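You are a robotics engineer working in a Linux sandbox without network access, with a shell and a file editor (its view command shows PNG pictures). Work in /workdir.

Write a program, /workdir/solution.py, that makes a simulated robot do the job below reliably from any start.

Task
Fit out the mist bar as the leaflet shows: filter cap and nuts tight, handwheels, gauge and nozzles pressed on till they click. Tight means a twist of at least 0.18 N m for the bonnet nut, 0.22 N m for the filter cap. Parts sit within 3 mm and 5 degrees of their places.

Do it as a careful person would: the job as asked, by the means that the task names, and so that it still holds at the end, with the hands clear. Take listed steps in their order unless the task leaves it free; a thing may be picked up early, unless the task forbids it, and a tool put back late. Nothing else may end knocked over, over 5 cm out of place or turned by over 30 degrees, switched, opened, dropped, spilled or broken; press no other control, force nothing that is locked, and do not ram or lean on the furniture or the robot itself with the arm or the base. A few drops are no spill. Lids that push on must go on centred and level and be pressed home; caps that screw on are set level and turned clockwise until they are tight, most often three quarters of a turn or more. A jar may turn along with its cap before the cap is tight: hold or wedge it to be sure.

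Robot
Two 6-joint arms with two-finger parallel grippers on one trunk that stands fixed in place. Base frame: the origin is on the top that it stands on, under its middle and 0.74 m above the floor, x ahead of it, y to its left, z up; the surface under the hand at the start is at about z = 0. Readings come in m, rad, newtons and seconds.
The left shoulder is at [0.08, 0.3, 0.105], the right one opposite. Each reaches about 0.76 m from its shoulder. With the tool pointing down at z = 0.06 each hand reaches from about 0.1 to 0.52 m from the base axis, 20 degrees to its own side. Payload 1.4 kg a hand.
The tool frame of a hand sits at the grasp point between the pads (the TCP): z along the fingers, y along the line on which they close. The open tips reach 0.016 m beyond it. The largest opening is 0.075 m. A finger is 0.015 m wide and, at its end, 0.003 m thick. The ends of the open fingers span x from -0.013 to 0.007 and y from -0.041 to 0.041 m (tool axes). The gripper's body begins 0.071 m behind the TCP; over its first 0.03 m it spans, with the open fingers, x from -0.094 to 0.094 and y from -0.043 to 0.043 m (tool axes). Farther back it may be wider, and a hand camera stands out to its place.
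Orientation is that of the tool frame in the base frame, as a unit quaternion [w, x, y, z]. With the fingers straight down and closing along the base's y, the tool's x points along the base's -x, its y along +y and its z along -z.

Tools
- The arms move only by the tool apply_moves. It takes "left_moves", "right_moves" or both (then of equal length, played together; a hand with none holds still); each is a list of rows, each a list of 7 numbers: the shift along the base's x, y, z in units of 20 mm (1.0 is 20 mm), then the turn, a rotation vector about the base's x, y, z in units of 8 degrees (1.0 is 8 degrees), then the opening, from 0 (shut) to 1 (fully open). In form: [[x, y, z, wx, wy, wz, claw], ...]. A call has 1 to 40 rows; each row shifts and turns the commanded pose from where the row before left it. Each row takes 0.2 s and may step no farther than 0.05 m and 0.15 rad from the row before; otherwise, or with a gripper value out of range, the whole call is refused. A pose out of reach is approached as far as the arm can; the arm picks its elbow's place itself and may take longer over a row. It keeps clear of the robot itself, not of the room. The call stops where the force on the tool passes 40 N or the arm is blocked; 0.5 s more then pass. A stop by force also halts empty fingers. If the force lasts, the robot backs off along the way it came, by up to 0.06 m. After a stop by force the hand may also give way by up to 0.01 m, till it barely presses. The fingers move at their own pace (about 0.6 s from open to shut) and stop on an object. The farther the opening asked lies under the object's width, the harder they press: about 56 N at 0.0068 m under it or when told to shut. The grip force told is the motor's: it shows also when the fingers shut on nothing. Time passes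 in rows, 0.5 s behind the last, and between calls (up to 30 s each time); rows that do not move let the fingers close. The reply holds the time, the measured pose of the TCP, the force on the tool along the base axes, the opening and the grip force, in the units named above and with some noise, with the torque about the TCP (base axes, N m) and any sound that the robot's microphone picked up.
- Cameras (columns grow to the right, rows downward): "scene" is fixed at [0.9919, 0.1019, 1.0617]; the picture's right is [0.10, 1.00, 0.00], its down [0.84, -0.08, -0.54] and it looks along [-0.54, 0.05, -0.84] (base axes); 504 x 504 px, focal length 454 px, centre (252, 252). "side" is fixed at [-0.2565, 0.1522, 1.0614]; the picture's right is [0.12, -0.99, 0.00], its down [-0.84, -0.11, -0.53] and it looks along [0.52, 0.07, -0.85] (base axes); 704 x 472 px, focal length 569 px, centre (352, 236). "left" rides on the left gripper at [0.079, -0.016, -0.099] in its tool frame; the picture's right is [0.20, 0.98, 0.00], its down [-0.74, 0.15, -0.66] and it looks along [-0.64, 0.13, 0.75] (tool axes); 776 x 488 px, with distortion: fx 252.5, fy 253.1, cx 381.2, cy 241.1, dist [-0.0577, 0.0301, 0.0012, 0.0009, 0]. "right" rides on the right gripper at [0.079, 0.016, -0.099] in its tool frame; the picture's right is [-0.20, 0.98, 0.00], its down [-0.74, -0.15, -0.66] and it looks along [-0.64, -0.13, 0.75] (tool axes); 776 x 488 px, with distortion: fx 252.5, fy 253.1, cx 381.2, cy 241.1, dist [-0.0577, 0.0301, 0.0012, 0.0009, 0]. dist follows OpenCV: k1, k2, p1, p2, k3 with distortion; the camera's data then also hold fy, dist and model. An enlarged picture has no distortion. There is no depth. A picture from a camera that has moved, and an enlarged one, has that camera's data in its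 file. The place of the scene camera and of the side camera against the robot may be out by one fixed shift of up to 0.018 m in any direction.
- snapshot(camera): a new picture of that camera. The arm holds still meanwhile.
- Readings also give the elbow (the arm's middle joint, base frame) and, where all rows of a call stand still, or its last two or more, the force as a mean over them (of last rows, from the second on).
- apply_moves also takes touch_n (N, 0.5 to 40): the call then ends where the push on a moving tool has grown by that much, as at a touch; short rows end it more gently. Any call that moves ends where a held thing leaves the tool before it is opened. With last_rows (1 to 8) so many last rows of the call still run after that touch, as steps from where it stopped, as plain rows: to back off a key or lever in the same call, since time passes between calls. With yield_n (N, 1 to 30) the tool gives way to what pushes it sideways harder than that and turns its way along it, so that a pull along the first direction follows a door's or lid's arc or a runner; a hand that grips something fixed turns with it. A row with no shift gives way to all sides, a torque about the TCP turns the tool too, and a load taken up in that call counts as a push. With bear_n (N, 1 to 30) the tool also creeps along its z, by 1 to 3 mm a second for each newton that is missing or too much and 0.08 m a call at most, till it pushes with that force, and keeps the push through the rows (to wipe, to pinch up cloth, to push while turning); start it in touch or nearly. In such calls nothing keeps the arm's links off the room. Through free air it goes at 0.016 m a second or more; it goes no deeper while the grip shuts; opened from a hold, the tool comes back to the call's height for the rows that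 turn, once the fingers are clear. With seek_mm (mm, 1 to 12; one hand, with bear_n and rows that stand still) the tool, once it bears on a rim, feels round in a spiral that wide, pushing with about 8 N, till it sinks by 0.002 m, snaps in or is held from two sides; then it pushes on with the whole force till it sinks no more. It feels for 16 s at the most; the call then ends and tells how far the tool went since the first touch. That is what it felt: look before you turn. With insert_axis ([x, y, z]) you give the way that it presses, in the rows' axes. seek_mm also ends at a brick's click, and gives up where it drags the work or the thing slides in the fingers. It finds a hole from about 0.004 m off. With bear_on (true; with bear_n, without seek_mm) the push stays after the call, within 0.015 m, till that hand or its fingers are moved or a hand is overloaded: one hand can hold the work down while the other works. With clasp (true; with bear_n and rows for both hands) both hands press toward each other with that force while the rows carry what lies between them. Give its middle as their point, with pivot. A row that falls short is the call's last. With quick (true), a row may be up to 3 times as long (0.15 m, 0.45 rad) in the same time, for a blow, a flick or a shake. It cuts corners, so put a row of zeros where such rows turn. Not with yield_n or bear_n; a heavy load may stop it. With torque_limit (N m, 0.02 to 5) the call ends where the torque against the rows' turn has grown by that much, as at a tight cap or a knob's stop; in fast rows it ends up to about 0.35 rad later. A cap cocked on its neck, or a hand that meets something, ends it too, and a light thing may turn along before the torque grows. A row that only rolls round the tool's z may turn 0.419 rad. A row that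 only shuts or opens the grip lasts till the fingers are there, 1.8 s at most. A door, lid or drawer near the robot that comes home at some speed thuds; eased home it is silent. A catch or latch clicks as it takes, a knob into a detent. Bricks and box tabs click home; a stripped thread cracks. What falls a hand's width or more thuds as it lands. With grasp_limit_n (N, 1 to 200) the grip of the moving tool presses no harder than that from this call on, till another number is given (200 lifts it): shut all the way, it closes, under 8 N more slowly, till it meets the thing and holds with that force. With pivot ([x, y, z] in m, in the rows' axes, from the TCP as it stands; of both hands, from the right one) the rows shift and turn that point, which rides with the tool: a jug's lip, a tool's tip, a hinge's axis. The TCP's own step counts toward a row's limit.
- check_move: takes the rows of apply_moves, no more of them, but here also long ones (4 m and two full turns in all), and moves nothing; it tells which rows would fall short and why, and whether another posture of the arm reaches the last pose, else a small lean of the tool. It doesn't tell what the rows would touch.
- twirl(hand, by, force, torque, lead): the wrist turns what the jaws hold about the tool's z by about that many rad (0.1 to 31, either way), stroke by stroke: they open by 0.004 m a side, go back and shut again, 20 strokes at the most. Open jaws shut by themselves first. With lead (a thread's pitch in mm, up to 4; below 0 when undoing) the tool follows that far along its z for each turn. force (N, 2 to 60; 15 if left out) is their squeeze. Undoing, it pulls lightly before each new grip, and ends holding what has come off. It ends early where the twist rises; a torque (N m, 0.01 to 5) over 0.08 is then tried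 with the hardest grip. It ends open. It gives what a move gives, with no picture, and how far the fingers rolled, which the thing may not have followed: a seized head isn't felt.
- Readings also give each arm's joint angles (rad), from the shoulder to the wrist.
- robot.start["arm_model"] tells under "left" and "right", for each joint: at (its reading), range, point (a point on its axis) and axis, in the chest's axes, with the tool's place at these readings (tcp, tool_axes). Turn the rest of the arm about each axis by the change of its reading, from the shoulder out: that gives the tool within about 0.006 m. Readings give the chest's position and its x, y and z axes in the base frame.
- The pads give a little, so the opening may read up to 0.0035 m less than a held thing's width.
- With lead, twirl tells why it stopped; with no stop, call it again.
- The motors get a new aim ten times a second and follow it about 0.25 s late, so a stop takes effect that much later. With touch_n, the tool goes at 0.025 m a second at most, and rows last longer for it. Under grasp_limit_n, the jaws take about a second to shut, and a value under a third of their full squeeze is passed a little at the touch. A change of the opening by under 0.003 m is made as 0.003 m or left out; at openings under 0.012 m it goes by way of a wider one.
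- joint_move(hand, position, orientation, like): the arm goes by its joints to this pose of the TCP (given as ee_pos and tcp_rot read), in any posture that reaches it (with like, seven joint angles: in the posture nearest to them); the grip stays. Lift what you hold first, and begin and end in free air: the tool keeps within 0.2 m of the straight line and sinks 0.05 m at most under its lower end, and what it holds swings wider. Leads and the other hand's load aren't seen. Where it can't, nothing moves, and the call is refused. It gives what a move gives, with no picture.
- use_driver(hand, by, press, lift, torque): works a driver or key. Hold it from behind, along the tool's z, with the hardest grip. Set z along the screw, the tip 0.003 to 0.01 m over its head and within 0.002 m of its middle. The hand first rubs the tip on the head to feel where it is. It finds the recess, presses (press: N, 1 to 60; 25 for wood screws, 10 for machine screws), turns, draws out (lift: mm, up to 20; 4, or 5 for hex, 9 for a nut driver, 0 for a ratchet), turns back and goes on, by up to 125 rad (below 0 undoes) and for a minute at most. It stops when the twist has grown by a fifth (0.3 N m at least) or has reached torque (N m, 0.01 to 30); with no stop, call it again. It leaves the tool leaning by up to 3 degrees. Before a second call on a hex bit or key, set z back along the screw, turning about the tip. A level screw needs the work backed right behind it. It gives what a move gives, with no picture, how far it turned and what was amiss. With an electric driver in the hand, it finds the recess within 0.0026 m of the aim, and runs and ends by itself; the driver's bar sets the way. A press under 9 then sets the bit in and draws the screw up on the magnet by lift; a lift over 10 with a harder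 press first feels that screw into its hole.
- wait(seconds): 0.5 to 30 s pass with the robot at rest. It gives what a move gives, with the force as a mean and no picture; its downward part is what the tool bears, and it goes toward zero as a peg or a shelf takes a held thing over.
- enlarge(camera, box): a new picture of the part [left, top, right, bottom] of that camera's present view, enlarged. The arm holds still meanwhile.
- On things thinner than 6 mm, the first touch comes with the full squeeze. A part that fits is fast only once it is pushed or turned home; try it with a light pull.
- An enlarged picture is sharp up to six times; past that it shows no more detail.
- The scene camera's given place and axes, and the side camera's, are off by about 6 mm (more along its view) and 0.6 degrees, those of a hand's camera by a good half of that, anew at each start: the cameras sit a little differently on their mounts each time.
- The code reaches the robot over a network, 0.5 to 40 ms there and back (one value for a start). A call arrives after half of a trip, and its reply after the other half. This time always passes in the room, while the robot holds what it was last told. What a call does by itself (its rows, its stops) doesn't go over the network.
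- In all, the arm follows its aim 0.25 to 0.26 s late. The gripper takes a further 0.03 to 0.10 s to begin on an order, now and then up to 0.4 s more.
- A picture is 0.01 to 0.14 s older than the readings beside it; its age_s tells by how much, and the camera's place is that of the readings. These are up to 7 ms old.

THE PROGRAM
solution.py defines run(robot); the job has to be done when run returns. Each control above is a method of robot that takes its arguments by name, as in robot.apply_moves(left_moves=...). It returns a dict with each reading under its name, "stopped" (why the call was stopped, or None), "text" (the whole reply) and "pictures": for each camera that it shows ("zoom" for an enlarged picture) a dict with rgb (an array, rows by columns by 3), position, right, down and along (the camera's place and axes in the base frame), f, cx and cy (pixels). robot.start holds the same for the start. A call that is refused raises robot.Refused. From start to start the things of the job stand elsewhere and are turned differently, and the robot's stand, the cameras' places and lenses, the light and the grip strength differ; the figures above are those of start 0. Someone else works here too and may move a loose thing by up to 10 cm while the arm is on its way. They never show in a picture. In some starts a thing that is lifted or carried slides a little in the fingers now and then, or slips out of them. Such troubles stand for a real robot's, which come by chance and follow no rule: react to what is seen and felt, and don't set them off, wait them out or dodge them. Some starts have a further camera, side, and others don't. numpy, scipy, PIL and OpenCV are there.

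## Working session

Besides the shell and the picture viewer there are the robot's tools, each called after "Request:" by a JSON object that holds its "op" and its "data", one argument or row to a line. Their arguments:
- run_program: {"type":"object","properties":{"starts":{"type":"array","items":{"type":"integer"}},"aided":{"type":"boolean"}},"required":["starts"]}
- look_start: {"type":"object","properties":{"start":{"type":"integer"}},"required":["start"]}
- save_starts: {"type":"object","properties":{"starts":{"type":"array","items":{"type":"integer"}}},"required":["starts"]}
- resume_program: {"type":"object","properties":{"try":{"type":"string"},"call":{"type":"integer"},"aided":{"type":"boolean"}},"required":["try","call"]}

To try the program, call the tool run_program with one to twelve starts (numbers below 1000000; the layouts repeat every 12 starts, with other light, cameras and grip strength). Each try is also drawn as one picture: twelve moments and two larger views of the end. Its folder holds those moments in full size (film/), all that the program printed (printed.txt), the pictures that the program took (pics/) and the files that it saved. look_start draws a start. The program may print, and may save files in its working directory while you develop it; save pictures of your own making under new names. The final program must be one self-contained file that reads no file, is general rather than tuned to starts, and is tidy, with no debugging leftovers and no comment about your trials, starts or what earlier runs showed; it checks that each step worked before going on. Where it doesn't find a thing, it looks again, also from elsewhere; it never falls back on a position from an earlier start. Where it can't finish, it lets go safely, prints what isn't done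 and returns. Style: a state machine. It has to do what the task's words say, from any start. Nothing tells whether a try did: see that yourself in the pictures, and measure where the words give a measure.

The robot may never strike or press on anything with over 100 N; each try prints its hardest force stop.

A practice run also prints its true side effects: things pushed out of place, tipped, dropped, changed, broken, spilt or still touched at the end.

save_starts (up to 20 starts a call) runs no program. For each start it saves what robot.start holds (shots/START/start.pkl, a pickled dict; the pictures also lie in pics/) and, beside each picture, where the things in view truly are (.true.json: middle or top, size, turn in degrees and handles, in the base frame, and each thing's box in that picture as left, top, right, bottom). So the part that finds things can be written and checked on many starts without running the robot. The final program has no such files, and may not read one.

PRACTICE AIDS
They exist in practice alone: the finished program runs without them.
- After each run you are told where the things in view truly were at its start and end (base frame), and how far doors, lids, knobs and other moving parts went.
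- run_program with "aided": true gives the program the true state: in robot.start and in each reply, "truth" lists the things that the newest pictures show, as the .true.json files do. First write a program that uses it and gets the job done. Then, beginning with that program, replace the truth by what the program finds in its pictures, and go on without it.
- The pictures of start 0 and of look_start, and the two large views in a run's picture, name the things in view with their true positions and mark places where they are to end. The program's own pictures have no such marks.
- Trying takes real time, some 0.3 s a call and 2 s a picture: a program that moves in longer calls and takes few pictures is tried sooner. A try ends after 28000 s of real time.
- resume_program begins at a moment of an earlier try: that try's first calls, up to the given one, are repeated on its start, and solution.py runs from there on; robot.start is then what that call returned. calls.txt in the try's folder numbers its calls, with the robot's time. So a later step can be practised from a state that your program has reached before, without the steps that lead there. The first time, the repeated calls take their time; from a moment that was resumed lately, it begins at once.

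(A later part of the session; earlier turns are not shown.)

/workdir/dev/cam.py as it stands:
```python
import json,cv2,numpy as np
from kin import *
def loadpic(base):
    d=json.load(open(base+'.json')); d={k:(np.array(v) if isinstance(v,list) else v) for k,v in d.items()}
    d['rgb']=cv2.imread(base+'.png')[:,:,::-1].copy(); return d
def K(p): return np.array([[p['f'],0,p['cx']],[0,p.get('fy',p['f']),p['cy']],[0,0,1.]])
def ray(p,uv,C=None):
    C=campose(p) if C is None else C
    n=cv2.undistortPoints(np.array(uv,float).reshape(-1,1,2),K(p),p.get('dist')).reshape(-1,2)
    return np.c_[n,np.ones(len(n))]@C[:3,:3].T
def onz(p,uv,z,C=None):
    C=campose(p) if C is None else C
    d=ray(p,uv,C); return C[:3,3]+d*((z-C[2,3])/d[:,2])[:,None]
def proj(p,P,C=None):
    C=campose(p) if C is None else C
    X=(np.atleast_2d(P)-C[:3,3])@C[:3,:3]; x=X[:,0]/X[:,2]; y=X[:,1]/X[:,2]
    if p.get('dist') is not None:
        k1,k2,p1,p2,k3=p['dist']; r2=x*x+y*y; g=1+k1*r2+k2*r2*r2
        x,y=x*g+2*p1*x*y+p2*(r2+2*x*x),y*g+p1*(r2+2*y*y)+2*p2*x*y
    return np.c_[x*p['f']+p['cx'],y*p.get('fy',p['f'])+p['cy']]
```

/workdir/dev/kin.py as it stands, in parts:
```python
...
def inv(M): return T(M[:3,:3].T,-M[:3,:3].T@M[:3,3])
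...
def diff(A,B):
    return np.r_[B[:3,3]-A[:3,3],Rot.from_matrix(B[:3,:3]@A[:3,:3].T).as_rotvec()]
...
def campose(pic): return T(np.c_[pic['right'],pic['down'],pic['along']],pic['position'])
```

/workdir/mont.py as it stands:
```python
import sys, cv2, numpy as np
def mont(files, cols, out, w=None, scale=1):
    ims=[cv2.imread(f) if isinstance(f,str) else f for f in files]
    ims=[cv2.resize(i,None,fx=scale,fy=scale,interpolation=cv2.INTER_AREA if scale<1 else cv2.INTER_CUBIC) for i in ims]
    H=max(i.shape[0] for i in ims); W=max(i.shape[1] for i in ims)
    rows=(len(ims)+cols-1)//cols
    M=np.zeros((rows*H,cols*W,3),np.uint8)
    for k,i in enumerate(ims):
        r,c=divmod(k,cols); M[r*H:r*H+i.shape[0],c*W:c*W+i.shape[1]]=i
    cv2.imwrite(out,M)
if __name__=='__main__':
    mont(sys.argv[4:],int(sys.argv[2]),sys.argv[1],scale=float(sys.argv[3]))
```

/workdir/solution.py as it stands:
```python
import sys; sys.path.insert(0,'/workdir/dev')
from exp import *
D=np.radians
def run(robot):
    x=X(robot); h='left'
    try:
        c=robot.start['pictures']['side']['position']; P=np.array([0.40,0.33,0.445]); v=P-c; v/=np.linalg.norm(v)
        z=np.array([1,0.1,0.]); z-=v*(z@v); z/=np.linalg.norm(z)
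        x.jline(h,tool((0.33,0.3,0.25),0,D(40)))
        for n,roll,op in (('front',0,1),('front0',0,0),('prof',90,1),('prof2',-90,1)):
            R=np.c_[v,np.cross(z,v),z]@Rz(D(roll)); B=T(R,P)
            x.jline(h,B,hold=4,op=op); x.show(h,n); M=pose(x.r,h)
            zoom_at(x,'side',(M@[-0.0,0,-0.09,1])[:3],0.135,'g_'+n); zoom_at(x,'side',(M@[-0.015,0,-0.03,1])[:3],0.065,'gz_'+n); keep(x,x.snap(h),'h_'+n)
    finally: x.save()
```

View /workdir/v/m.png

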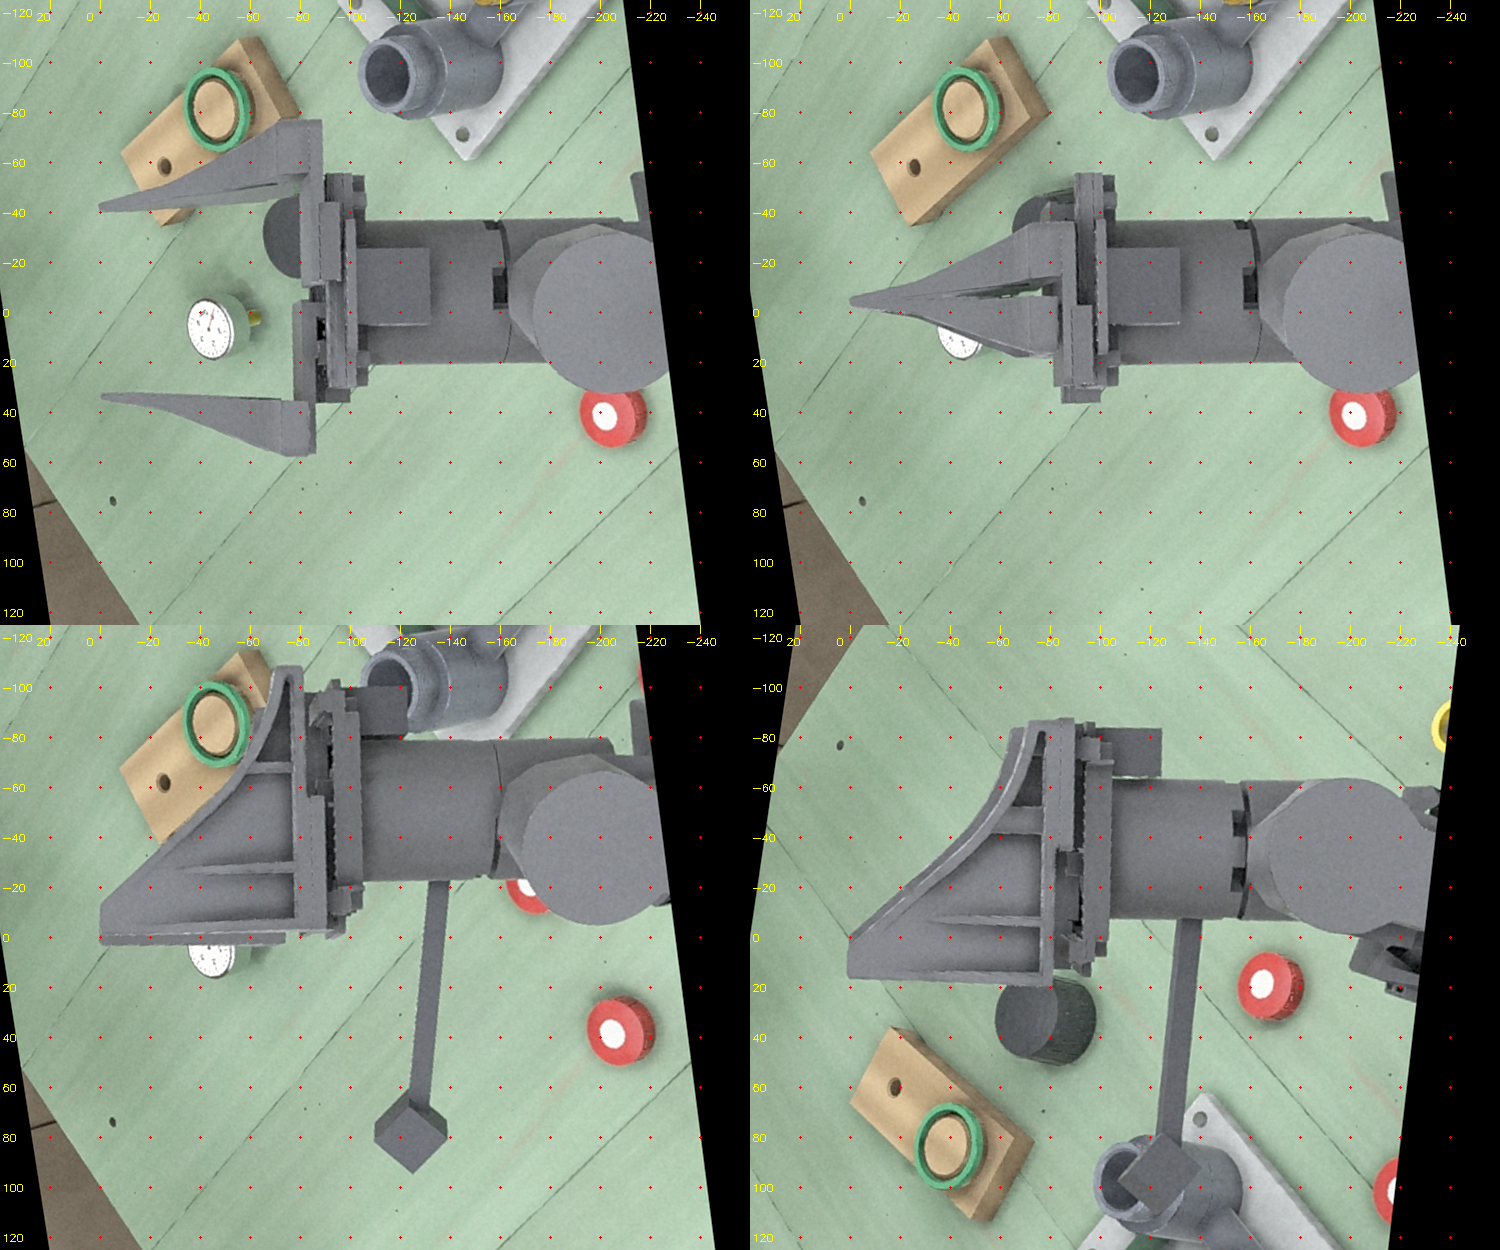

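```bash
cd /workdir
mkdir -p src; cat > src/a_geom.py <<'E'
import itertools
import math

import cv2
import numpy as np
from scipy.spatial import ConvexHull
from scipy.spatial.transform import Rotation

MM = 1e-3
DEG = math.pi / 180
UP = np.array([0.0, 0.0, 1.0])


# ---------------------------------------------------------------- geometry

def rot_x(a):
    c, s = math.cos(a), math.sin(a)
    return np.array([[1, 0, 0], [0, c, -s], [0, s, c]])


def rot_y(a):
    c, s = math.cos(a), math.sin(a)
    return np.array([[c, 0, s], [0, 1, 0], [-s, 0, c]])


def rot_z(a):
    c, s = math.cos(a), math.sin(a)
    return np.array([[c, -s, 0], [s, c, 0], [0, 0, 1]])


def rot_vec(v):
    return cv2.Rodrigues(np.asarray(v, float))[0]


def frame(rot=None, at=(0, 0, 0)):
    pose = np.eye(4)
    pose[:3, 3] = at
    if rot is not None:
        pose[:3, :3] = rot
    return pose


def inverse(pose):
    return frame(pose[:3, :3].T, -pose[:3, :3].T @ pose[:3, 3])


def carry(pose, points):
    return np.asarray(points) @ pose[:3, :3].T + pose[:3, 3]


def shifted(pose, by):
    return frame(pose[:3, :3], pose[:3, 3] + by)


def step_between(a, b):
    """The shift and the turn (in outer axes, about a's origin) that take pose a to pose b."""
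    return np.r_[b[:3, 3] - a[:3, 3], Rotation.from_matrix(b[:3, :3] @ a[:3, :3].T).as_rotvec()]


def stepped(pose, step):
    return frame(rot_vec(step[3:]) @ pose[:3, :3], pose[:3, 3] + step[:3])


def norm(v):
    return float(np.linalg.norm(v))


def unit(v):
    return np.asarray(v, float) / max(norm(v), 1e-12)


def angle_between(a, b):
    return math.acos(np.clip(unit(a) @ unit(b), -1, 1))


def turn_onto(a, b):
    """The least rotation that takes direction a to direction b."""
    axis = np.cross(a, b)
    if norm(axis) < 1e-9:
        axis = np.cross(a, [0.3, 0.5, 0.8])
    return rot_vec(unit(axis) * angle_between(a, b))


def wrap(a):
    return (a + math.pi) % (2 * math.pi) - math.pi
E
cat > src/b_solids.py <<'E'


# ---------------------------------------------------------------- solids

COLOURS = {
    "table": (145, 180, 150), "plate": (170, 175, 185), "grey": (100, 108, 120), "bore": (48, 50, 60),
    "black": (58, 60, 67), "finger": (62, 64, 68), "white": (220, 224, 230), "steel": (165, 170, 172),
    "mesh": (125, 132, 135), "chrome": (120, 140, 120), "wood": (195, 155, 110), "green": (45, 150, 95),
    "red": (205, 60, 60), "blue": (50, 105, 220), "orange": (228, 120, 50), "brass": (175, 140, 25),
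    "yellow": (215, 190, 45), "blue bore": (25, 60, 140), "orange bore": (150, 60, 15), "brass bore": (85, 70, 15),
    "unknown": (0, 0, 0),
}
PAINT = {name: i for i, name in enumerate(COLOURS)}
PALETTE = np.array(list(COLOURS.values()), float)


class Lathe:
    """A turned shape. Its outline (radius and height in mm, paint of the face that begins there)
    runs outward along the bottom, up the side and inward along the top."""

    def __init__(self, outline, pose=None):
        self.pose = np.eye(4) if pose is None else pose
        self.rz = np.array([p[:2] for p in outline], float) * MM
        paints = itertools.accumulate((p[2:] for p in outline[:-1]), lambda last, new: new or last)
        self.paint = np.array([PAINT[p[0]] for p in paints])
        low, high = self.rz[:, 1].min(), self.rz[:, 1].max()
        self.middle = np.array([0, 0, (low + high) / 2])
        self.reach = float(np.hypot(self.rz[:, 0], self.rz[:, 1] - self.middle[2]).max())

    def hit(self, eye, rays):
        """How far each ray from the eye runs to the surface, and the paint there."""
        (r0, z0), (dr, dz) = self.rz[:-1].T, np.diff(self.rz, axis=0).T
        flat = np.abs(dz) < 1e-9
        slope = dr / np.where(flat, 1, dz)
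        rise = np.where(np.abs(rays[:, 2:]) < 1e-9, 1e-9, rays[:, 2:])
        spread, lean, out = (rays[:, :2] ** 2).sum(1)[:, None], (rays[:, :2] @ eye[:2])[:, None], eye[:2] @ eye[:2]
        r_eye = r0 + slope * (eye[2] - z0)
        a, b = spread - (slope * rise) ** 2, lean - r_eye * slope * rise
        root = b * b - a * (out - r_eye ** 2)
        run = (-b - np.sign(dz) * np.sqrt(np.maximum(root, 0))) / np.where(np.abs(a) < 1e-12, 1e-12, a)
        run = np.where(flat, (z0 - eye[2]) / rise, run)
        radius = np.sqrt(np.maximum(out + 2 * lean * run + spread * run * run, 0))
        along = np.where(flat, (radius - r0) / np.where(flat, dr, 1), (eye[2] + run * rise - z0) / np.where(flat, 1, dz))
        run = np.where((flat | (root > 0)) & (along >= 0) & (along <= 1) & (run > 0), run, np.inf)
        return run.min(1), self.paint[run.argmin(1)]

    def contours(self, eye):
        """Points and tangents along every rim and every side of the outline seen from the eye."""
        rims = self.rz[self.rz[:, 0] > 0]
        turn = (np.arange(48) + 0.5) * (2 * math.pi / 48)
        c, s = np.cos(turn), np.sin(turn)
        points = np.stack(np.broadcast_arrays(rims[:, :1] * c, rims[:, :1] * s, rims[:, 1:]), -1).reshape(-1, 3)
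        tangents = np.stack(np.broadcast_arrays(-rims[:, :1] * s, rims[:, :1] * c, 0), -1).reshape(-1, 3) * (2 * math.pi / 48)
        start, span = self.rz[:-1], np.diff(self.rz, axis=0)
        start, span = start[span[:, 1] > 1.2 * MM], span[span[:, 1] > 1.2 * MM]
        cosine = (start[:, 0] + span[:, 0] / span[:, 1] * (eye[2] - start[:, 1])) / max(norm(eye[:2]), 1e-9)
        turn = math.atan2(eye[1], eye[0]) + np.arccos(np.clip(cosine, -1, 1))[:, None] * [1, -1]
        way = np.stack([np.cos(turn), np.sin(turn), np.ones_like(turn)], -1)
        start, span = way * start[:, None, [0, 0, 1]], way * span[:, None, [0, 0, 1]]
        part = (np.arange(12) + 0.5)[:, None] / 12
        points = np.r_[points, (start[:, :, None] + span[:, :, None] * part).reshape(-1, 3)]
        return points, np.r_[tangents, np.repeat(span.reshape(-1, 3), 12, 0) / 12]


class Hull:
    """A convex block, given by its corners in mm."""

    def __init__(self, corners, paint, pose=None):
        self.pose = np.eye(4) if pose is None else pose
        self.corners = np.array(corners, float) * MM
        self.paint = PAINT[paint]
        hull = ConvexHull(self.corners)
        self.planes = np.unique(hull.equations.round(7), axis=0)
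        self.edges = np.array([np.delete(hull.simplices[i], k) for i, others in enumerate(hull.neighbors)
                               for k, j in enumerate(others) if i < j and hull.equations[i, :3] @ hull.equations[j, :3] < 0.99])
        self.middle = (self.corners.min(0) + self.corners.max(0)) / 2
        self.reach = float(np.linalg.norm(self.corners - self.middle, axis=1).max())

    def hit(self, eye, rays):
        facing = rays @ self.planes[:, :3].T
        facing = np.where(np.abs(facing) < 1e-12, 1e-12, facing)
        run = -(self.planes[:, :3] @ eye + self.planes[:, 3]) / facing
        enter, leave = np.where(facing < 0, run, 0).max(1), np.where(facing > 0, run, np.inf).min(1)
        return np.where((enter < leave) & (enter > 0), enter, np.inf), np.full(len(rays), self.paint)

    def contours(self, eye):
        start, span = self.corners[self.edges[:, 0]], np.diff(self.corners[self.edges], axis=1)[:, 0]
        part = (np.arange(96) + 0.5)[:, None] / 96
        return (start[:, None] + span[:, None] * part).reshape(-1, 3), np.repeat(span, 96, 0) / 96


def block(x, y, z, paint):
    return Hull(list(itertools.product(x, y, z)), paint)


def rod(radius, start, end, paint):
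    start, end = np.array(start, float), np.array(end, float)
    length = norm(end - start)
    outline = [(0, 0, paint), (radius, 0), (radius, length), (0, length)]
    return Lathe(outline, frame(turn_onto(UP, end - start), start * MM))


def at_mm(x, y, z=0.0):
    return frame(None, np.array([x, y, z]) * MM)
E
cat > src/d_view.py <<'E'


# ---------------------------------------------------------------- pictures

class Body:
    """Solids that move as one, and their pose in the base frame."""

    def __init__(self, solids, pose):
        self.solids, self.pose = solids, pose


class View:
    """An undistorted picture and the pose of the camera that took it."""

    def __init__(self, picture, pose):
        self.rgb = picture["rgb"].astype(np.float32)
        self.height, self.width = self.rgb.shape[:2]
        self.f, self.centre = picture["f"], np.array([picture["cx"], picture["cy"]]) - 0.5
        self.pose = pose

    def project(self, points):
        local = carry(inverse(self.pose), np.atleast_2d(points))
        return local[:, :2] / np.maximum(local[:, 2:], 1e-3) * self.f + self.centre, local[:, 2]

    def rays(self, pixels):
        local = np.c_[(np.atleast_2d(pixels) - self.centre) / self.f, np.ones(len(np.atleast_2d(pixels)))]
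        return local / np.linalg.norm(local, axis=1)[:, None] @ self.pose[:3, :3].T

    def on_level(self, pixels, height):
        rays = self.rays(pixels)
        return self.pose[:3, 3] + rays * ((height - self.pose[2, 3]) / np.minimum(rays[:, 2], -1e-3))[:, None]

    def shows(self, pixels, rim=3):
        return ((pixels > rim) & (pixels < np.array([self.width, self.height]) - 1 - rim)).all(-1)

    def read(self, pixels, image=None):
        grid = pixels.reshape(len(pixels), -1, 2).astype(np.float32)
        found = cv2.remap(self.rgb if image is None else image, grid, None, cv2.INTER_LINEAR, borderMode=cv2.BORDER_REPLICATE)
        return found.reshape(*pixels.shape[:-1], -1)

    def cast(self, pixels, bodies):
        """Distance, paint and number of the body that each pixel should show (-1 for the table)."""
        rays, eye = self.rays(pixels), self.pose[:3, 3]
        run = np.where(rays[:, 2] < -0.02, -eye[2] / np.minimum(rays[:, 2], -0.02), 9.0)
        paint, owner = np.where(run < 9, PAINT["table"], PAINT["unknown"]), np.full(len(rays), -1)
        for number, body in enumerate(bodies):
            for solid in body.solids:
                pose = body.pose @ solid.pose
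                toward = carry(pose, solid.middle) - eye
                near = np.flatnonzero(rays @ toward >= math.sqrt(max(toward @ toward - solid.reach ** 2, 0)) - (norm(toward) < solid.reach))
                if len(near):
                    far, painted = solid.hit((eye - pose[:3, 3]) @ pose[:3, :3], rays[near] @ pose[:3, :3])
                    first = far < run[near] + 0.2 * MM * (owner[near] < 0)
                    near = near[first]
                    run[near], paint[near], owner[near] = far[first], painted[first], number
        return run, paint, owner


class Outline:
    """The edges that a body should show in a view: where they are and how the colour changes across them."""

    def __init__(self, view, body, others, spacing=5.0):
        points, tangents = contours_of(body, view.pose[:3, 3])
        pixels, depth = view.project(points)
        along = view.project(points + tangents * 0.1)[0] - pixels
        length = np.maximum(np.linalg.norm(along, axis=1), 1e-9)
        stride = np.clip(np.round(spacing / (10 * length)), 1, 6).astype(int)
        index = np.flatnonzero(view.shows(pixels) & (depth > 0.02) & (np.arange(len(points)) % stride == 0))
        across = along[index, ::-1] * [1, -1] / length[index, None]
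        run, paint, owner = view.cast(np.r_[pixels[index] - 0.7 * across, pixels[index] + 0.7 * across], [body] + others)
        run, paint, owner = run.reshape(2, -1), paint.reshape(2, -1), owner.reshape(2, -1)
        far = np.linalg.norm(points[index] - view.pose[:3, 3], axis=1)
        slack = 1.5 * MM + 3 * far / view.f
        seen = (owner == 0).any(0) & (run > far - slack - 4 * MM * (owner == 0)).all(0)
        change = PALETTE[paint[1]] - PALETTE[paint[0]]
        keep = seen & (np.linalg.norm(change, axis=1) > 35) & (paint != PAINT["unknown"]).all(0)
        self.index, self.across, self.change, self.paint = index[keep], across[keep], change[keep], paint[:, keep]
        self.points, self.pixels = points[self.index], pixels[self.index]
        self.weight = np.minimum(10 * length[self.index] * stride[self.index] / spacing, 1.0)

    def response(self, before, after):
        """How well a step between two colours agrees with the change expected at each point (0 to 1)."""
        shape = (len(self.change),) + (1,) * (before.ndim - 2) + (3,)
        expected = self.change.reshape(shape)
        size = np.linalg.norm(expected, axis=-1)
        step = after - before
        agree = np.maximum((step * expected).sum(-1) / size, 0)
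        return agree ** 3 / np.maximum((step * step).sum(-1), 1) / size

    def best_shift(self, view, reach):
        """The shift in the picture, within a reach in pixels, at which the outline as a whole fits best."""
        step = max(1.0, reach / 12)
        image = cv2.GaussianBlur(view.rgb, (0, 0), 0.7 * step)
        span = np.arange(-12, 13) * step
        shifts = np.stack(np.meshgrid(span, span), -1).reshape(-1, 2)
        shifts = shifts[np.linalg.norm(shifts, axis=1) <= reach]
        at, across = self.pixels[:, None] + shifts, self.across[:, None] * (1 + step)
        fit = np.minimum(self.response(view.read(at - across, image), view.read(at + across, image)), 0.6)
        return shifts[np.argmax(self.weight @ fit * (1 - 0.15 * (shifts ** 2).sum(1) / reach ** 2))]

    def search(self, view, reach):
        """How far across the outline the picture's edge lies at each point, and how clear it is."""
        span = np.arange(-math.ceil(reach) - 2, math.ceil(reach) + 3)
        at = self.pixels[:, None] + self.across[:, None] * span[:, None]
        side = self.across[:, None, ::-1] * [1, -1]
        line = (view.read(at) + view.read(at + side) + view.read(at - side)) / 3
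        fit = self.response(line[:, :-2], line[:, 2:])
        inner = fit[:, 1:-1]
        peaks = np.where((inner >= fit[:, :-2]) & (inner > fit[:, 2:]), np.minimum(inner, 0.5), 0)
        best = np.argmax(peaks * np.exp(-0.5 * (span[2:-2] / reach) ** 2), axis=1)
        rows = np.arange(len(best))
        a, b, c = fit[rows, best], fit[rows, best + 1], fit[rows, best + 2]
        offset = span[2:-2][best] + np.clip(0.5 * (a - c) / np.minimum(a - 2 * b + c, -1e-6), -0.5, 0.5)
        return offset, np.clip((peaks[rows, best] - 0.06) / 0.14, 0, 1)


def contours_of(body, eye):
    points, tangents = [], []
    for solid in body.solids:
        pose = body.pose @ solid.pose
        p, t = solid.contours((eye - pose[:3, 3]) @ pose[:3, :3])
        points.append(carry(pose, p))
        tangents.append(t @ pose[:3, :3].T)
    return np.concatenate(points), np.concatenate(tangents)


class Fit:
    """Moves a body till its outline lies on the picture's edges. `doubt` is the covariance of its
    pose beforehand (shift, then turn about its origin). Gives the pose, the share of the outline
    that was found (`match`) and what the picture alone tells about the pose (`knowledge`)."""

    def __init__(self, view, body, others, doubt, reach, shift=True):
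        self.pose, self.match, self.points, self.knowledge = body.pose, 0.0, 0, np.zeros((6, 6))
        self.pull = np.zeros(6)
        moving, firmness = Body(body.solids, body.pose), np.linalg.inv(doubt)
        outline = Outline(view, moving, others)
        if len(outline.index) < 8:
            return
        scale = view.f / np.median(view.project(outline.points)[1])
        pixels = max(reach * scale, 2.0)
        if shift and pixels > 5:
            offset = outline.across @ outline.best_shift(view, pixels)
            self.solve(view, moving, body.pose, firmness, outline, offset, outline.weight, 2.0)
            pixels = max(pixels / 2.5, 4.0)
        for size in (pixels, pixels * 0.7, max(pixels * 0.4, 2.5), 2.5, 2.0):
            outline = Outline(view, moving, others)
            if len(outline.index) < 8:
                return
            offset, clear = outline.search(view, size)
            left = self.solve(view, moving, body.pose, firmness, outline, offset, clear * outline.weight, max(size / 3, 0.7))
        good = clear * (np.abs(left) < max(1.2, 0.5 * MM * scale))
        self.pose, self.points = moving.pose, float(outline.weight @ good)
        self.match = self.points / outline.weight.sum()
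        self.outline, self.left, self.clear = outline, left, clear

    def solve(self, view, moving, start, firmness, outline, offset, weight, spread):
        pixels, depth = view.project(outline.points)
        pull = np.c_[outline.across, -((pixels - view.centre) * outline.across).sum(1) / view.f]
        pull = pull * (view.f / depth)[:, None] @ view.pose[:3, :3].T
        slope = np.c_[pull, np.cross(outline.points - moving.pose[:3, 3], pull)]
        done, step = step_between(start, moving.pose), np.zeros(6)
        trust = weight / max(1.0, math.sqrt(weight.sum() / 20)) / max(spread, 0.15 * MM * view.f / np.median(depth)) ** 2
        for _ in range(5):
            robust = trust / (1 + ((offset - slope @ step) / spread) ** 2) ** 1.5
            self.knowledge = slope.T @ (slope * robust[:, None])
            step = np.linalg.solve(self.knowledge + firmness, slope.T @ (robust * offset) - firmness @ done)
        self.pull = firmness @ (done + step)
        moving.pose = stepped(moving.pose, step)
        return offset - slope @ step


def doubt_of(shift, turn):
    return np.diag(np.r_[np.broadcast_to(shift, 3), np.broadcast_to(turn, 3)] ** 2)
E
cat > dev/barmodel.py <<'E'
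import sys,pickle,glob; sys.path.insert(0,'/workdir/dev')
for f in ('a_geom','b_solids','d_view'): exec(open(f'/workdir/src/{f}.py').read())
import kin
sys.path.insert(0,'/workdir')
from mont import mont
np.set_printoptions(precision=4,suppress=True,linewidth=170)
BP=dict(pitch=70,gx=-60,fx=-120,sy=57,pz=8,px0=-155,px1=245,py0=-40,py1=78,vr=17,vz=42,nr=12.5,nz=56,vb=8.5,sr=11,sz=34,cr=10,cz=48,cb=5,
        gr=11,gz=36,gcr=10,gcz=50,gb=5,pr=11,ph=22,br=7,bh=20,fr=26,fz=60,fnr=19,fnz=80,fb=15,pe=235)
def bar(P):
    g=type('P',(),P); S=[block((g.px0,g.px1),(g.py0,g.py1),(0,g.pz),'plate'),rod(g.pr,(g.fx,0,g.ph),(g.pe,0,g.ph),'grey')]
    def neck(r,z,nr,nz,b,d,at): return Lathe([(0,g.pz,'grey'),(r,g.pz),(r,z-.6),(r-.6,z),(nr,z),(nr,nz-.6),(nr-.6,nz),(b+1.2,nz),(b,nz-1.2,'bore'),(b,nz-d),(0,nz-d)],at)
    def sock(r,z,cr,cz,b,c,at): return Lathe([(0,g.pz,'grey'),(r,g.pz),(r,z),(cr,z,c),(cr,cz-.6),(cr-.6,cz),(b+1.4,cz),(b,cz-1.4,c+' bore'),(b,cz-14),(0,cz-14)],at)
    S+=[neck(g.fr,g.fz,g.fnr,g.fnz,g.fb,45,at_mm(g.fx,0)),sock(g.gr,g.gz,g.gcr,g.gcz,g.gb,'brass',at_mm(g.gx,0))]
    for i,c in enumerate(('blue','orange','orange','blue')):
        x=i*g.pitch; S+=[neck(g.vr,g.vz,g.nr,g.nz,g.vb,20,at_mm(x,0)),sock(g.sr,g.sz,g.cr,g.cz,g.cb,c,at_mm(x,g.sy)),rod(g.br,(x,10,g.bh),(x,g.sy,g.bh),'grey')]
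    return S
def grip(gap,paint='unknown'):
    S=[]
    for s in (1,-1):
        g=gap/2*1e3
        S.append(Hull([(x,s*(g+y),z) for x,y,z in [(10,-2,19),(-10,-2,19),(10,5,19),(-10,5,19),(12,-2,-62),(12,33,-62),(-75,-2,-58),(-75,33,-58)]],paint))
    S.append(block((-97,12),(-75,75),(-95,-56),paint)); return S
def overlay(view,outs,scale=1):
    im=view.rgb[:,:,::-1].astype(np.uint8).copy()
    if scale!=1: im=cv2.resize(im,None,fx=scale,fy=scale,interpolation=cv2.INTER_CUBIC)
    for o in outs:
        good=np.ones(len(o.pixels),bool) if not hasattr(o,'good') else o.good
        for p,g in zip(o.pixels,good): cv2.circle(im,tuple(int(v) for v in ((p+.5)*scale-.5)*8),8,(0,255,255) if g else (255,0,255),-1,cv2.LINE_AA,3)
    return im
def undist(p):
    if p.get('dist') is None: return p
    Km=np.array([[p['f'],0,p['cx']-.5],[0,p['fy'],p['cy']-.5],[0,0,1]]); K2=Km.copy(); K2[1,1]=p['f']
    q=dict(p); q['rgb']=cv2.undistort(p['rgb'],Km,np.array(p['dist']),None,K2); return q
def loadrun(d):
    out=[]
    for e in pickle.load(open(d+'/log.pkl','rb')):
        if 'file' in e:
            (c,p),=e['pics'].items(); p=dict(p); p['rgb']=cv2.imread(f"{d}/{e['file']}.png")[:,:,::-1].copy(); e['pic']=undist(p); e['cam']=e['args']['camera']
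            e['view']=View(e['pic'],kin.campose(p)); out.append(e)
    return out
E
cat > dev/t1.py <<'E'
from barmodel import *
import time
E={e['file']:e for e in loadrun('/workdir/runs/005_start0')}
B=frame(rot_z(-135*DEG),(0.464,0.179,0)); out=[]
for n in ('f00','f05','f08','f12'):
    e=E[n]; v=e['view']; G=Body(grip(0.075),kin.pose(e['r'],'left')); b=Body(bar(BP),B)
    t=time.time(); f=Fit(v,b,[G],doubt_of(0.015,0.06),0.025); print(n,f.match,f.points,step_between(B,f.pose),time.time()-t)
    o=f.outline; o.good=(f.clear>0.3)&(abs(f.left)<1.2); out.append(overlay(v,[o]))
mont(out,2,'/workdir/v/m.png')
E
cd dev; rm ../v/m.png; python3 t1.py
```

```text
f00 0.2245360669087081 117.81333696585742 [-0.0001  0.0101  0.0027 -0.0298 -0.0582  0.0449] 0.1309983730316162
f05 0.20956552998974257 136.67219494179133 [ 0.0008  0.0028 -0.0019 -0.0549 -0.0529  0.0188] 0.1275324821472168
f08 0.3939274558000072 203.51913761210545 [-0.0054  0.011  -0.0085 -0.1169 -0.0478  0.0535] 0.08949899673461914
f12 0.3152950594739538 128.34980793958852 [-0.0073 -0.0047  0.0012 -0.0731  0.0134  0.0091] 0.08072447776794434
```

View /workdir/v/m.png

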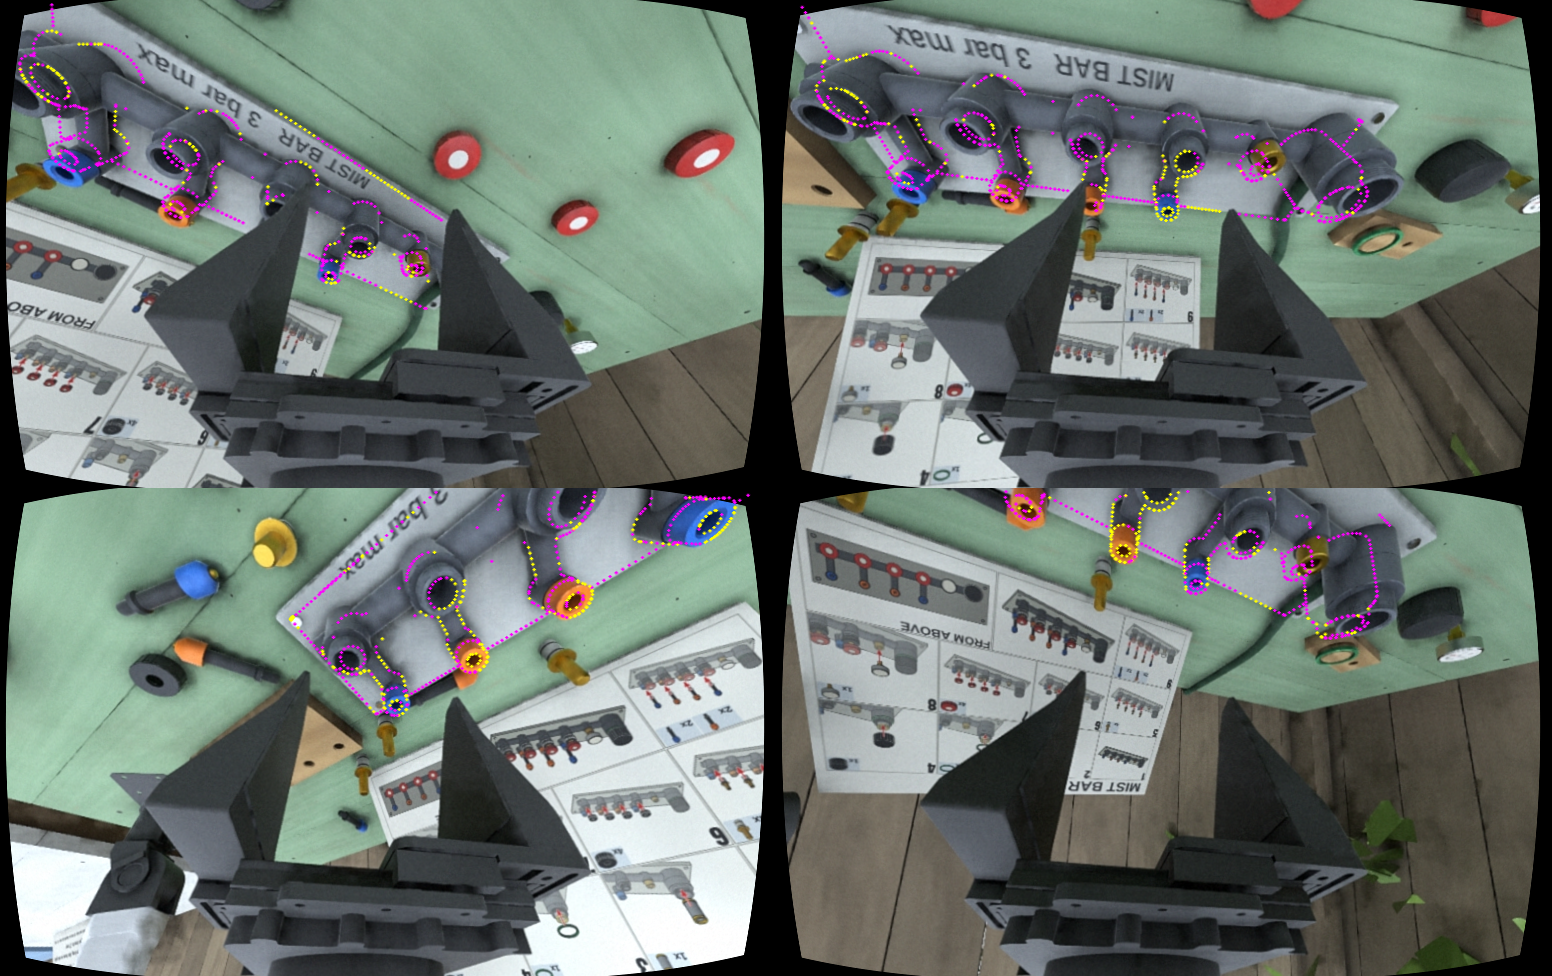

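```bash
cd /workdir/dev; cat > t2.py <<'E'
from barmodel import *
from cam import loadpic
from scipy.optimize import least_squares
E={e['file']:e for e in loadrun('/workdir/runs/005_start0')}
V={n:E[n]['view'] for n in ('f05','f00','f08','f12')}
for n in ('010','011'): p=loadpic(f'/workdir/runs/003_start0/pics/{n}_zoom'); V[n]=View(p,kin.campose(p))
obs={'f05':dict(v3=(65,117),v2=(191,136),v1=(310,150),v0=(410,160),g=(490,163),f=(594,200),s3=(130,187),s2=(233,199),s1=(317,206),s0=(391,212),c00=(622,105)),
'f00':dict(v3=(40,88),v2=(166,162),v1=(273,208),v0=(361,247),g=(417,267),s3=(66,174),s2=(175,215),s0=(329,277)),
'f08':dict(v3=(349,170),v2=(441,104),v1=(575,15),s3=(396,217),s2=(473,172),s1=(574,113),s0=(710,34),c10=(277,125)),
'f12':dict(v0=(471,53),g=(534,75),f=(593,134),s0=(419,99),s1=(348,63),s2=(249,20),c00=(659,50)),
'010':dict(g=(156,221),s0=(401,258),s1=(522,378),v0=(269,321),v1=(389,445),c01=(172,7)),
'011':dict(s2=(268,62),s3=(404,192),v2=(138,134),v3=(275,273),c11=(520,278))}
keys=['gx','fx','sy','px0','px1','py0','py1','nz','cz','gcz','fnz']
def pt(P,k):
    if k[0]=='v': return (int(k[1])*70,0,P['nz'])
    if k[0]=='s': return (int(k[1])*70,P['sy'],P['cz'])
    if k=='g': return (P['gx'],0,P['gcz'])
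    if k=='f': return (P['fx'],0,P['fnz'])
    return (P['px'+k[1]],P['py'+k[2]],P['pz'])
B=frame(rot_z(-135*DEG),(0.464,0.179,0)); names=list(obs)
def res(x):
    P=dict(BP); P.update(zip(keys,x)); r=[]
    for i,n in enumerate(names):
        s=x[len(keys)+6*i:][:6]; M=stepped(B,s)
        r+=list((V[n].project(carry(M,np.array([pt(P,k) for k in obs[n]])*MM))[0]-list(obs[n].values())).ravel())+list(s/[.02,.02,.02,.06,.06,.06])
    return np.array(r)
x=least_squares(res,np.r_[[BP[k] for k in keys],np.zeros(6*len(names))],loss='soft_l1').x
print(dict(zip(keys,x.round(1).tolist())),np.abs(res(x)).mean()); print(x[len(keys):].reshape(-1,6))
E
python3 t2.py
```

```text
{'gx': -68.8, 'fx': -146.4, 'sy': 62.1, 'px0': -179.3, 'px1': 247.7, 'py0': -44.3, 'py1': 89.5, 'nz': 59.5, 'cz': 47.0, 'gcz': 47.6, 'fnz': 76.4} 0.9955704706106091
[[-0.0053  0.0049 -0.0012 -0.026  -0.007   0.0593]
 [-0.0018  0.0073  0.0015 -0.0315 -0.0498  0.0831]
 [-0.0114  0.017  -0.0047 -0.0529 -0.0034  0.0597]
 [-0.0094 -0.004  -0.0033 -0.0871 -0.0172  0.0467]
 [-0.0139 -0.0025  0.0094 -0.0374  0.0132 -0.0283]
 [-0.0076 -0.0022 -0.0001 -0.0408  0.0037 -0.0095]]
```

```bash
cd /workdir/dev; cat >> barmodel.py <<'E'
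def refine(P,keys,build,items,reach,prior=3.0):
    """items: list of [view,pose,others,group]; one pose per group. Joint Gauss-Newton step on shape params and poses."""
    groups=sorted({it[3] for it in items}); nk=len(keys); A=[];b=[];W=[]
    S0=build(P); Sd=[build({**P,k:P[k]+0.01}) for k in keys]
    for v,M,others,g in items:
        o=Outline(v,Body(S0,M),others,4.0)
        if len(o.index)<10: continue
        sc=v.f/np.median(v.project(o.points)[1]); off,clear=o.search(v,max(2,reach*MM*sc))
        J=np.zeros((len(off),nk+6*len(groups))); eye=v.pose[:3,3]
        for k in range(nk):
            pts=contours_of(Body(Sd[k],M),eye)[0]
            if len(pts)!=len(contours_of(Body(S0,M),eye)[0]): continue
            dp=pts[o.index]-o.points; dp[np.linalg.norm(dp,axis=1)>1e-4]=0
            J[:,k]=((v.project(o.points+dp)[0]-o.pixels)*o.across).sum(1)/0.01
        gi=nk+6*groups.index(g)
        for k in range(6):
            s=np.zeros(6); s[k]=1e-5; J[:,gi+k]=((v.project(carry(stepped(M,s)@inverse(M),o.points))[0]-o.pixels)*o.across).sum(1)/1e-5
        A.append(J);b.append(off);W.append(clear*o.weight)
    A=np.concatenate(A);b=np.concatenate(b);W=np.concatenate(W); x=np.zeros(A.shape[1])
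    pr=np.r_[np.full(nk,1/prior**2),np.tile([1/.005**2]*3+[1/.02**2]*3,len(groups))]
    for sp in (3,2,1.5,1,1,0.7,0.7):
        w=W/(1+((b-A@x)/sp)**2)**1.5; H=A.T@(A*w[:,None])+np.diag(pr); x=np.linalg.solve(H,A.T@(w*b))
    for k,d in zip(keys,x): P[k]=round(float(P[k]+d),3)
    for it in items: it[1]=stepped(it[1],x[nk+6*groups.index(it[3]):][:6])
    r=b-A@x; print('inliers %.2f med %.2f'%((W*(abs(r)<1)).sum()/len(W),np.median(abs(r[W>.5]))))
    return dict(zip(keys,np.sqrt(np.diag(np.linalg.inv(H)))[:nk].round(2).tolist()))
def show(items,S,out,cols=2,scale=1):
    ims=[]
    for v,M,others,g in items:
        o=Outline(v,Body(S,M),others,7.0); off,clear=o.search(v,3); o.good=(clear>.3)&(abs(off)<1.2); ims.append(overlay(v,[o],scale))
    mont(ims,cols,out)
E
cat > t3.py <<'E'
from barmodel import *
E={e['file']:e for e in loadrun('/workdir/runs/005_start0')}
P=dict(BP); P.update({'gx': -69.5, 'fx': -146, 'sy': 62.1, 'px0': -179.3, 'px1': 247.7, 'py0': -44.3, 'py1': 89.5, 'nz': 59.5, 'cz': 47.0, 'gcz': 47.6, 'fnz': 76.4,'vz':46,'gz':34,'fz':56,'sz':33})
B=frame(rot_z(-135*DEG),(0.464,0.179,0)); items=[]; rng=np.random.default_rng(0); S=bar(P)
for i in range(16):
    e=E['f%02d'%i]; G=[Body(grip(0.075),kin.pose(e['r'],'left'))]
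    fs=[Fit(e['view'],Body(S,stepped(B,np.array([-.005,.005,0,-.04,-.015,.06])+(k>0)*rng.normal(size=6)*[.004,.004,.003,.02,.02,.015])),G,doubt_of(0.015,0.06),0.025) for k in range(6)]
    f=max(fs,key=lambda f:f.match); print(i,round(f.match,2),step_between(B,f.pose))
    if f.points>40: items+=[[e['view'],f.pose,G,i],[E['z%02d'%i]['view'],f.pose,G,i]]
keys=[k for k in P if k!='pitch']
for reach in (3,3,2,2,1.5,1.5,1,1,.7): sd=refine(P,keys,bar,items,reach)
print(P); print(sd)
pickle.dump((P,[(it[1],it[3]) for it in items]),open('bar.pkl','wb'))
show([items[k] for k in (3,5,10,13)],bar(P),'/workdir/v/m.png')
E
rm ../v/m.png; time python3 t3.py
```

```text
0 0.56 [-0.0038  0.0081  0.0039 -0.0131  0.0055  0.0758]
1 0.59 [ 0.0012  0.0035  0.004  -0.0293 -0.0009  0.0726]
2 0.53 [ 0.0049 -0.0082  0.0033 -0.0565 -0.006   0.0653]
3 0.51 [ 0.0005 -0.0032  0.0075 -0.024  -0.0012  0.0691]
4 0.61 [ 0.0014 -0.0086  0.007  -0.0773  0.0073  0.0533]
5 0.5 [-0.0066  0.0045  0.0008 -0.0377  0.0002  0.067 ]
6 0.52 [-0.0097  0.0045  0.0014 -0.0433  0.0018  0.0717]
7 0.51 [-0.0136  0.0108  0.0013 -0.0403  0.016   0.0596]
8 0.6 [-0.0128  0.0176 -0.0024 -0.0409  0.0087  0.0645]
9 0.61 [-0.0159  0.0079 -0.004  -0.0506  0.0064  0.0743]
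10 0.57 [-0.012   0.0025  0.0001 -0.0736  0.0168  0.0714]
11 0.6 [-0.0039  0.0145 -0.0003 -0.0376 -0.0032  0.071 ]
12 0.59 [-0.0125 -0.0025 -0.0001 -0.0807  0.0283  0.0452]
13 0.73 [-0.0074 -0.0024 -0.0036 -0.0704  0.0277  0.0417]
14 0.7 [-0.0109  0.0154  0.0029 -0.0177  0.023   0.0694]
15 0.56 [-0.0123  0.0046 -0.001  -0.0529  0.0215  0.0621]
inliers 0.64 med 0.35
inliers 0.74 med 0.27
inliers 0.76 med 0.25
inliers 0.76 med 0.25
inliers 0.76 med 0.24
inliers 0.76 med 0.24
inliers 0.76 med 0.24
inliers 0.76 med 0.24
inliers 0.76 med 0.24
{'pitch': 70, 'gx': -66.951, 'fx': -135.07, 'sy': 65.941, 'pz': 9.735, 'px0': -179.423, 'px1': 249.466, 'py0': -39.95, 'py1': 94.015, 'vr': 16.763, 'vz': 50.504, 'nr': 12.337, 'nz': 63.992, 'vb': 8.399, 'sr': 11.794, 'sz': 32.381, 'cr': 10.961, 'cz': 47.964, 'cb': 5.286, 'gr': 12.707, 'gz': 38.564, 'gcr': 10.947, 'gcz': 53.991, 'gb': 5.298, 'pr': 11.628, 'ph': 22.134, 'br': 7.645, 'bh': 20.316, 'fr': 27.681, 'fz': 64.517, 'fnr': 16.755, 'fnz': 82.839, 'fb': 15.022, 'pe': 235.104}
{'gx': 0.04, 'fx': 0.07, 'sy': 0.02, 'pz': 0.13, 'px0': 0.1, 'px1': 0.04, 'py0': 0.04, 'py1': 0.05, 'vr': 0.02, 'vz': 0.14, 'nr': 0.01, 'nz': 0.12, 'vb': 0.01, 'sr': 0.01, 'sz': 0.13, 'cr': 0.01, 'cz': 0.13, 'cb': 0.01, 'gr': 0.03, 'gz': 0.14, 'gcr': 0.02, 'gcz': 0.13, 'gb': 0.02, 'pr': 0.03, 'ph': 0.13, 'br': 0.02, 'bh': 0.13, 'fr': 0.03, 'fz': 0.16, 'fnr': 0.04, 'fnz': 0.13, 'fb': 0.04, 'pe': 0.04}
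real	0m43.758s
user	0m43.438s
sys	0m1.217s
```

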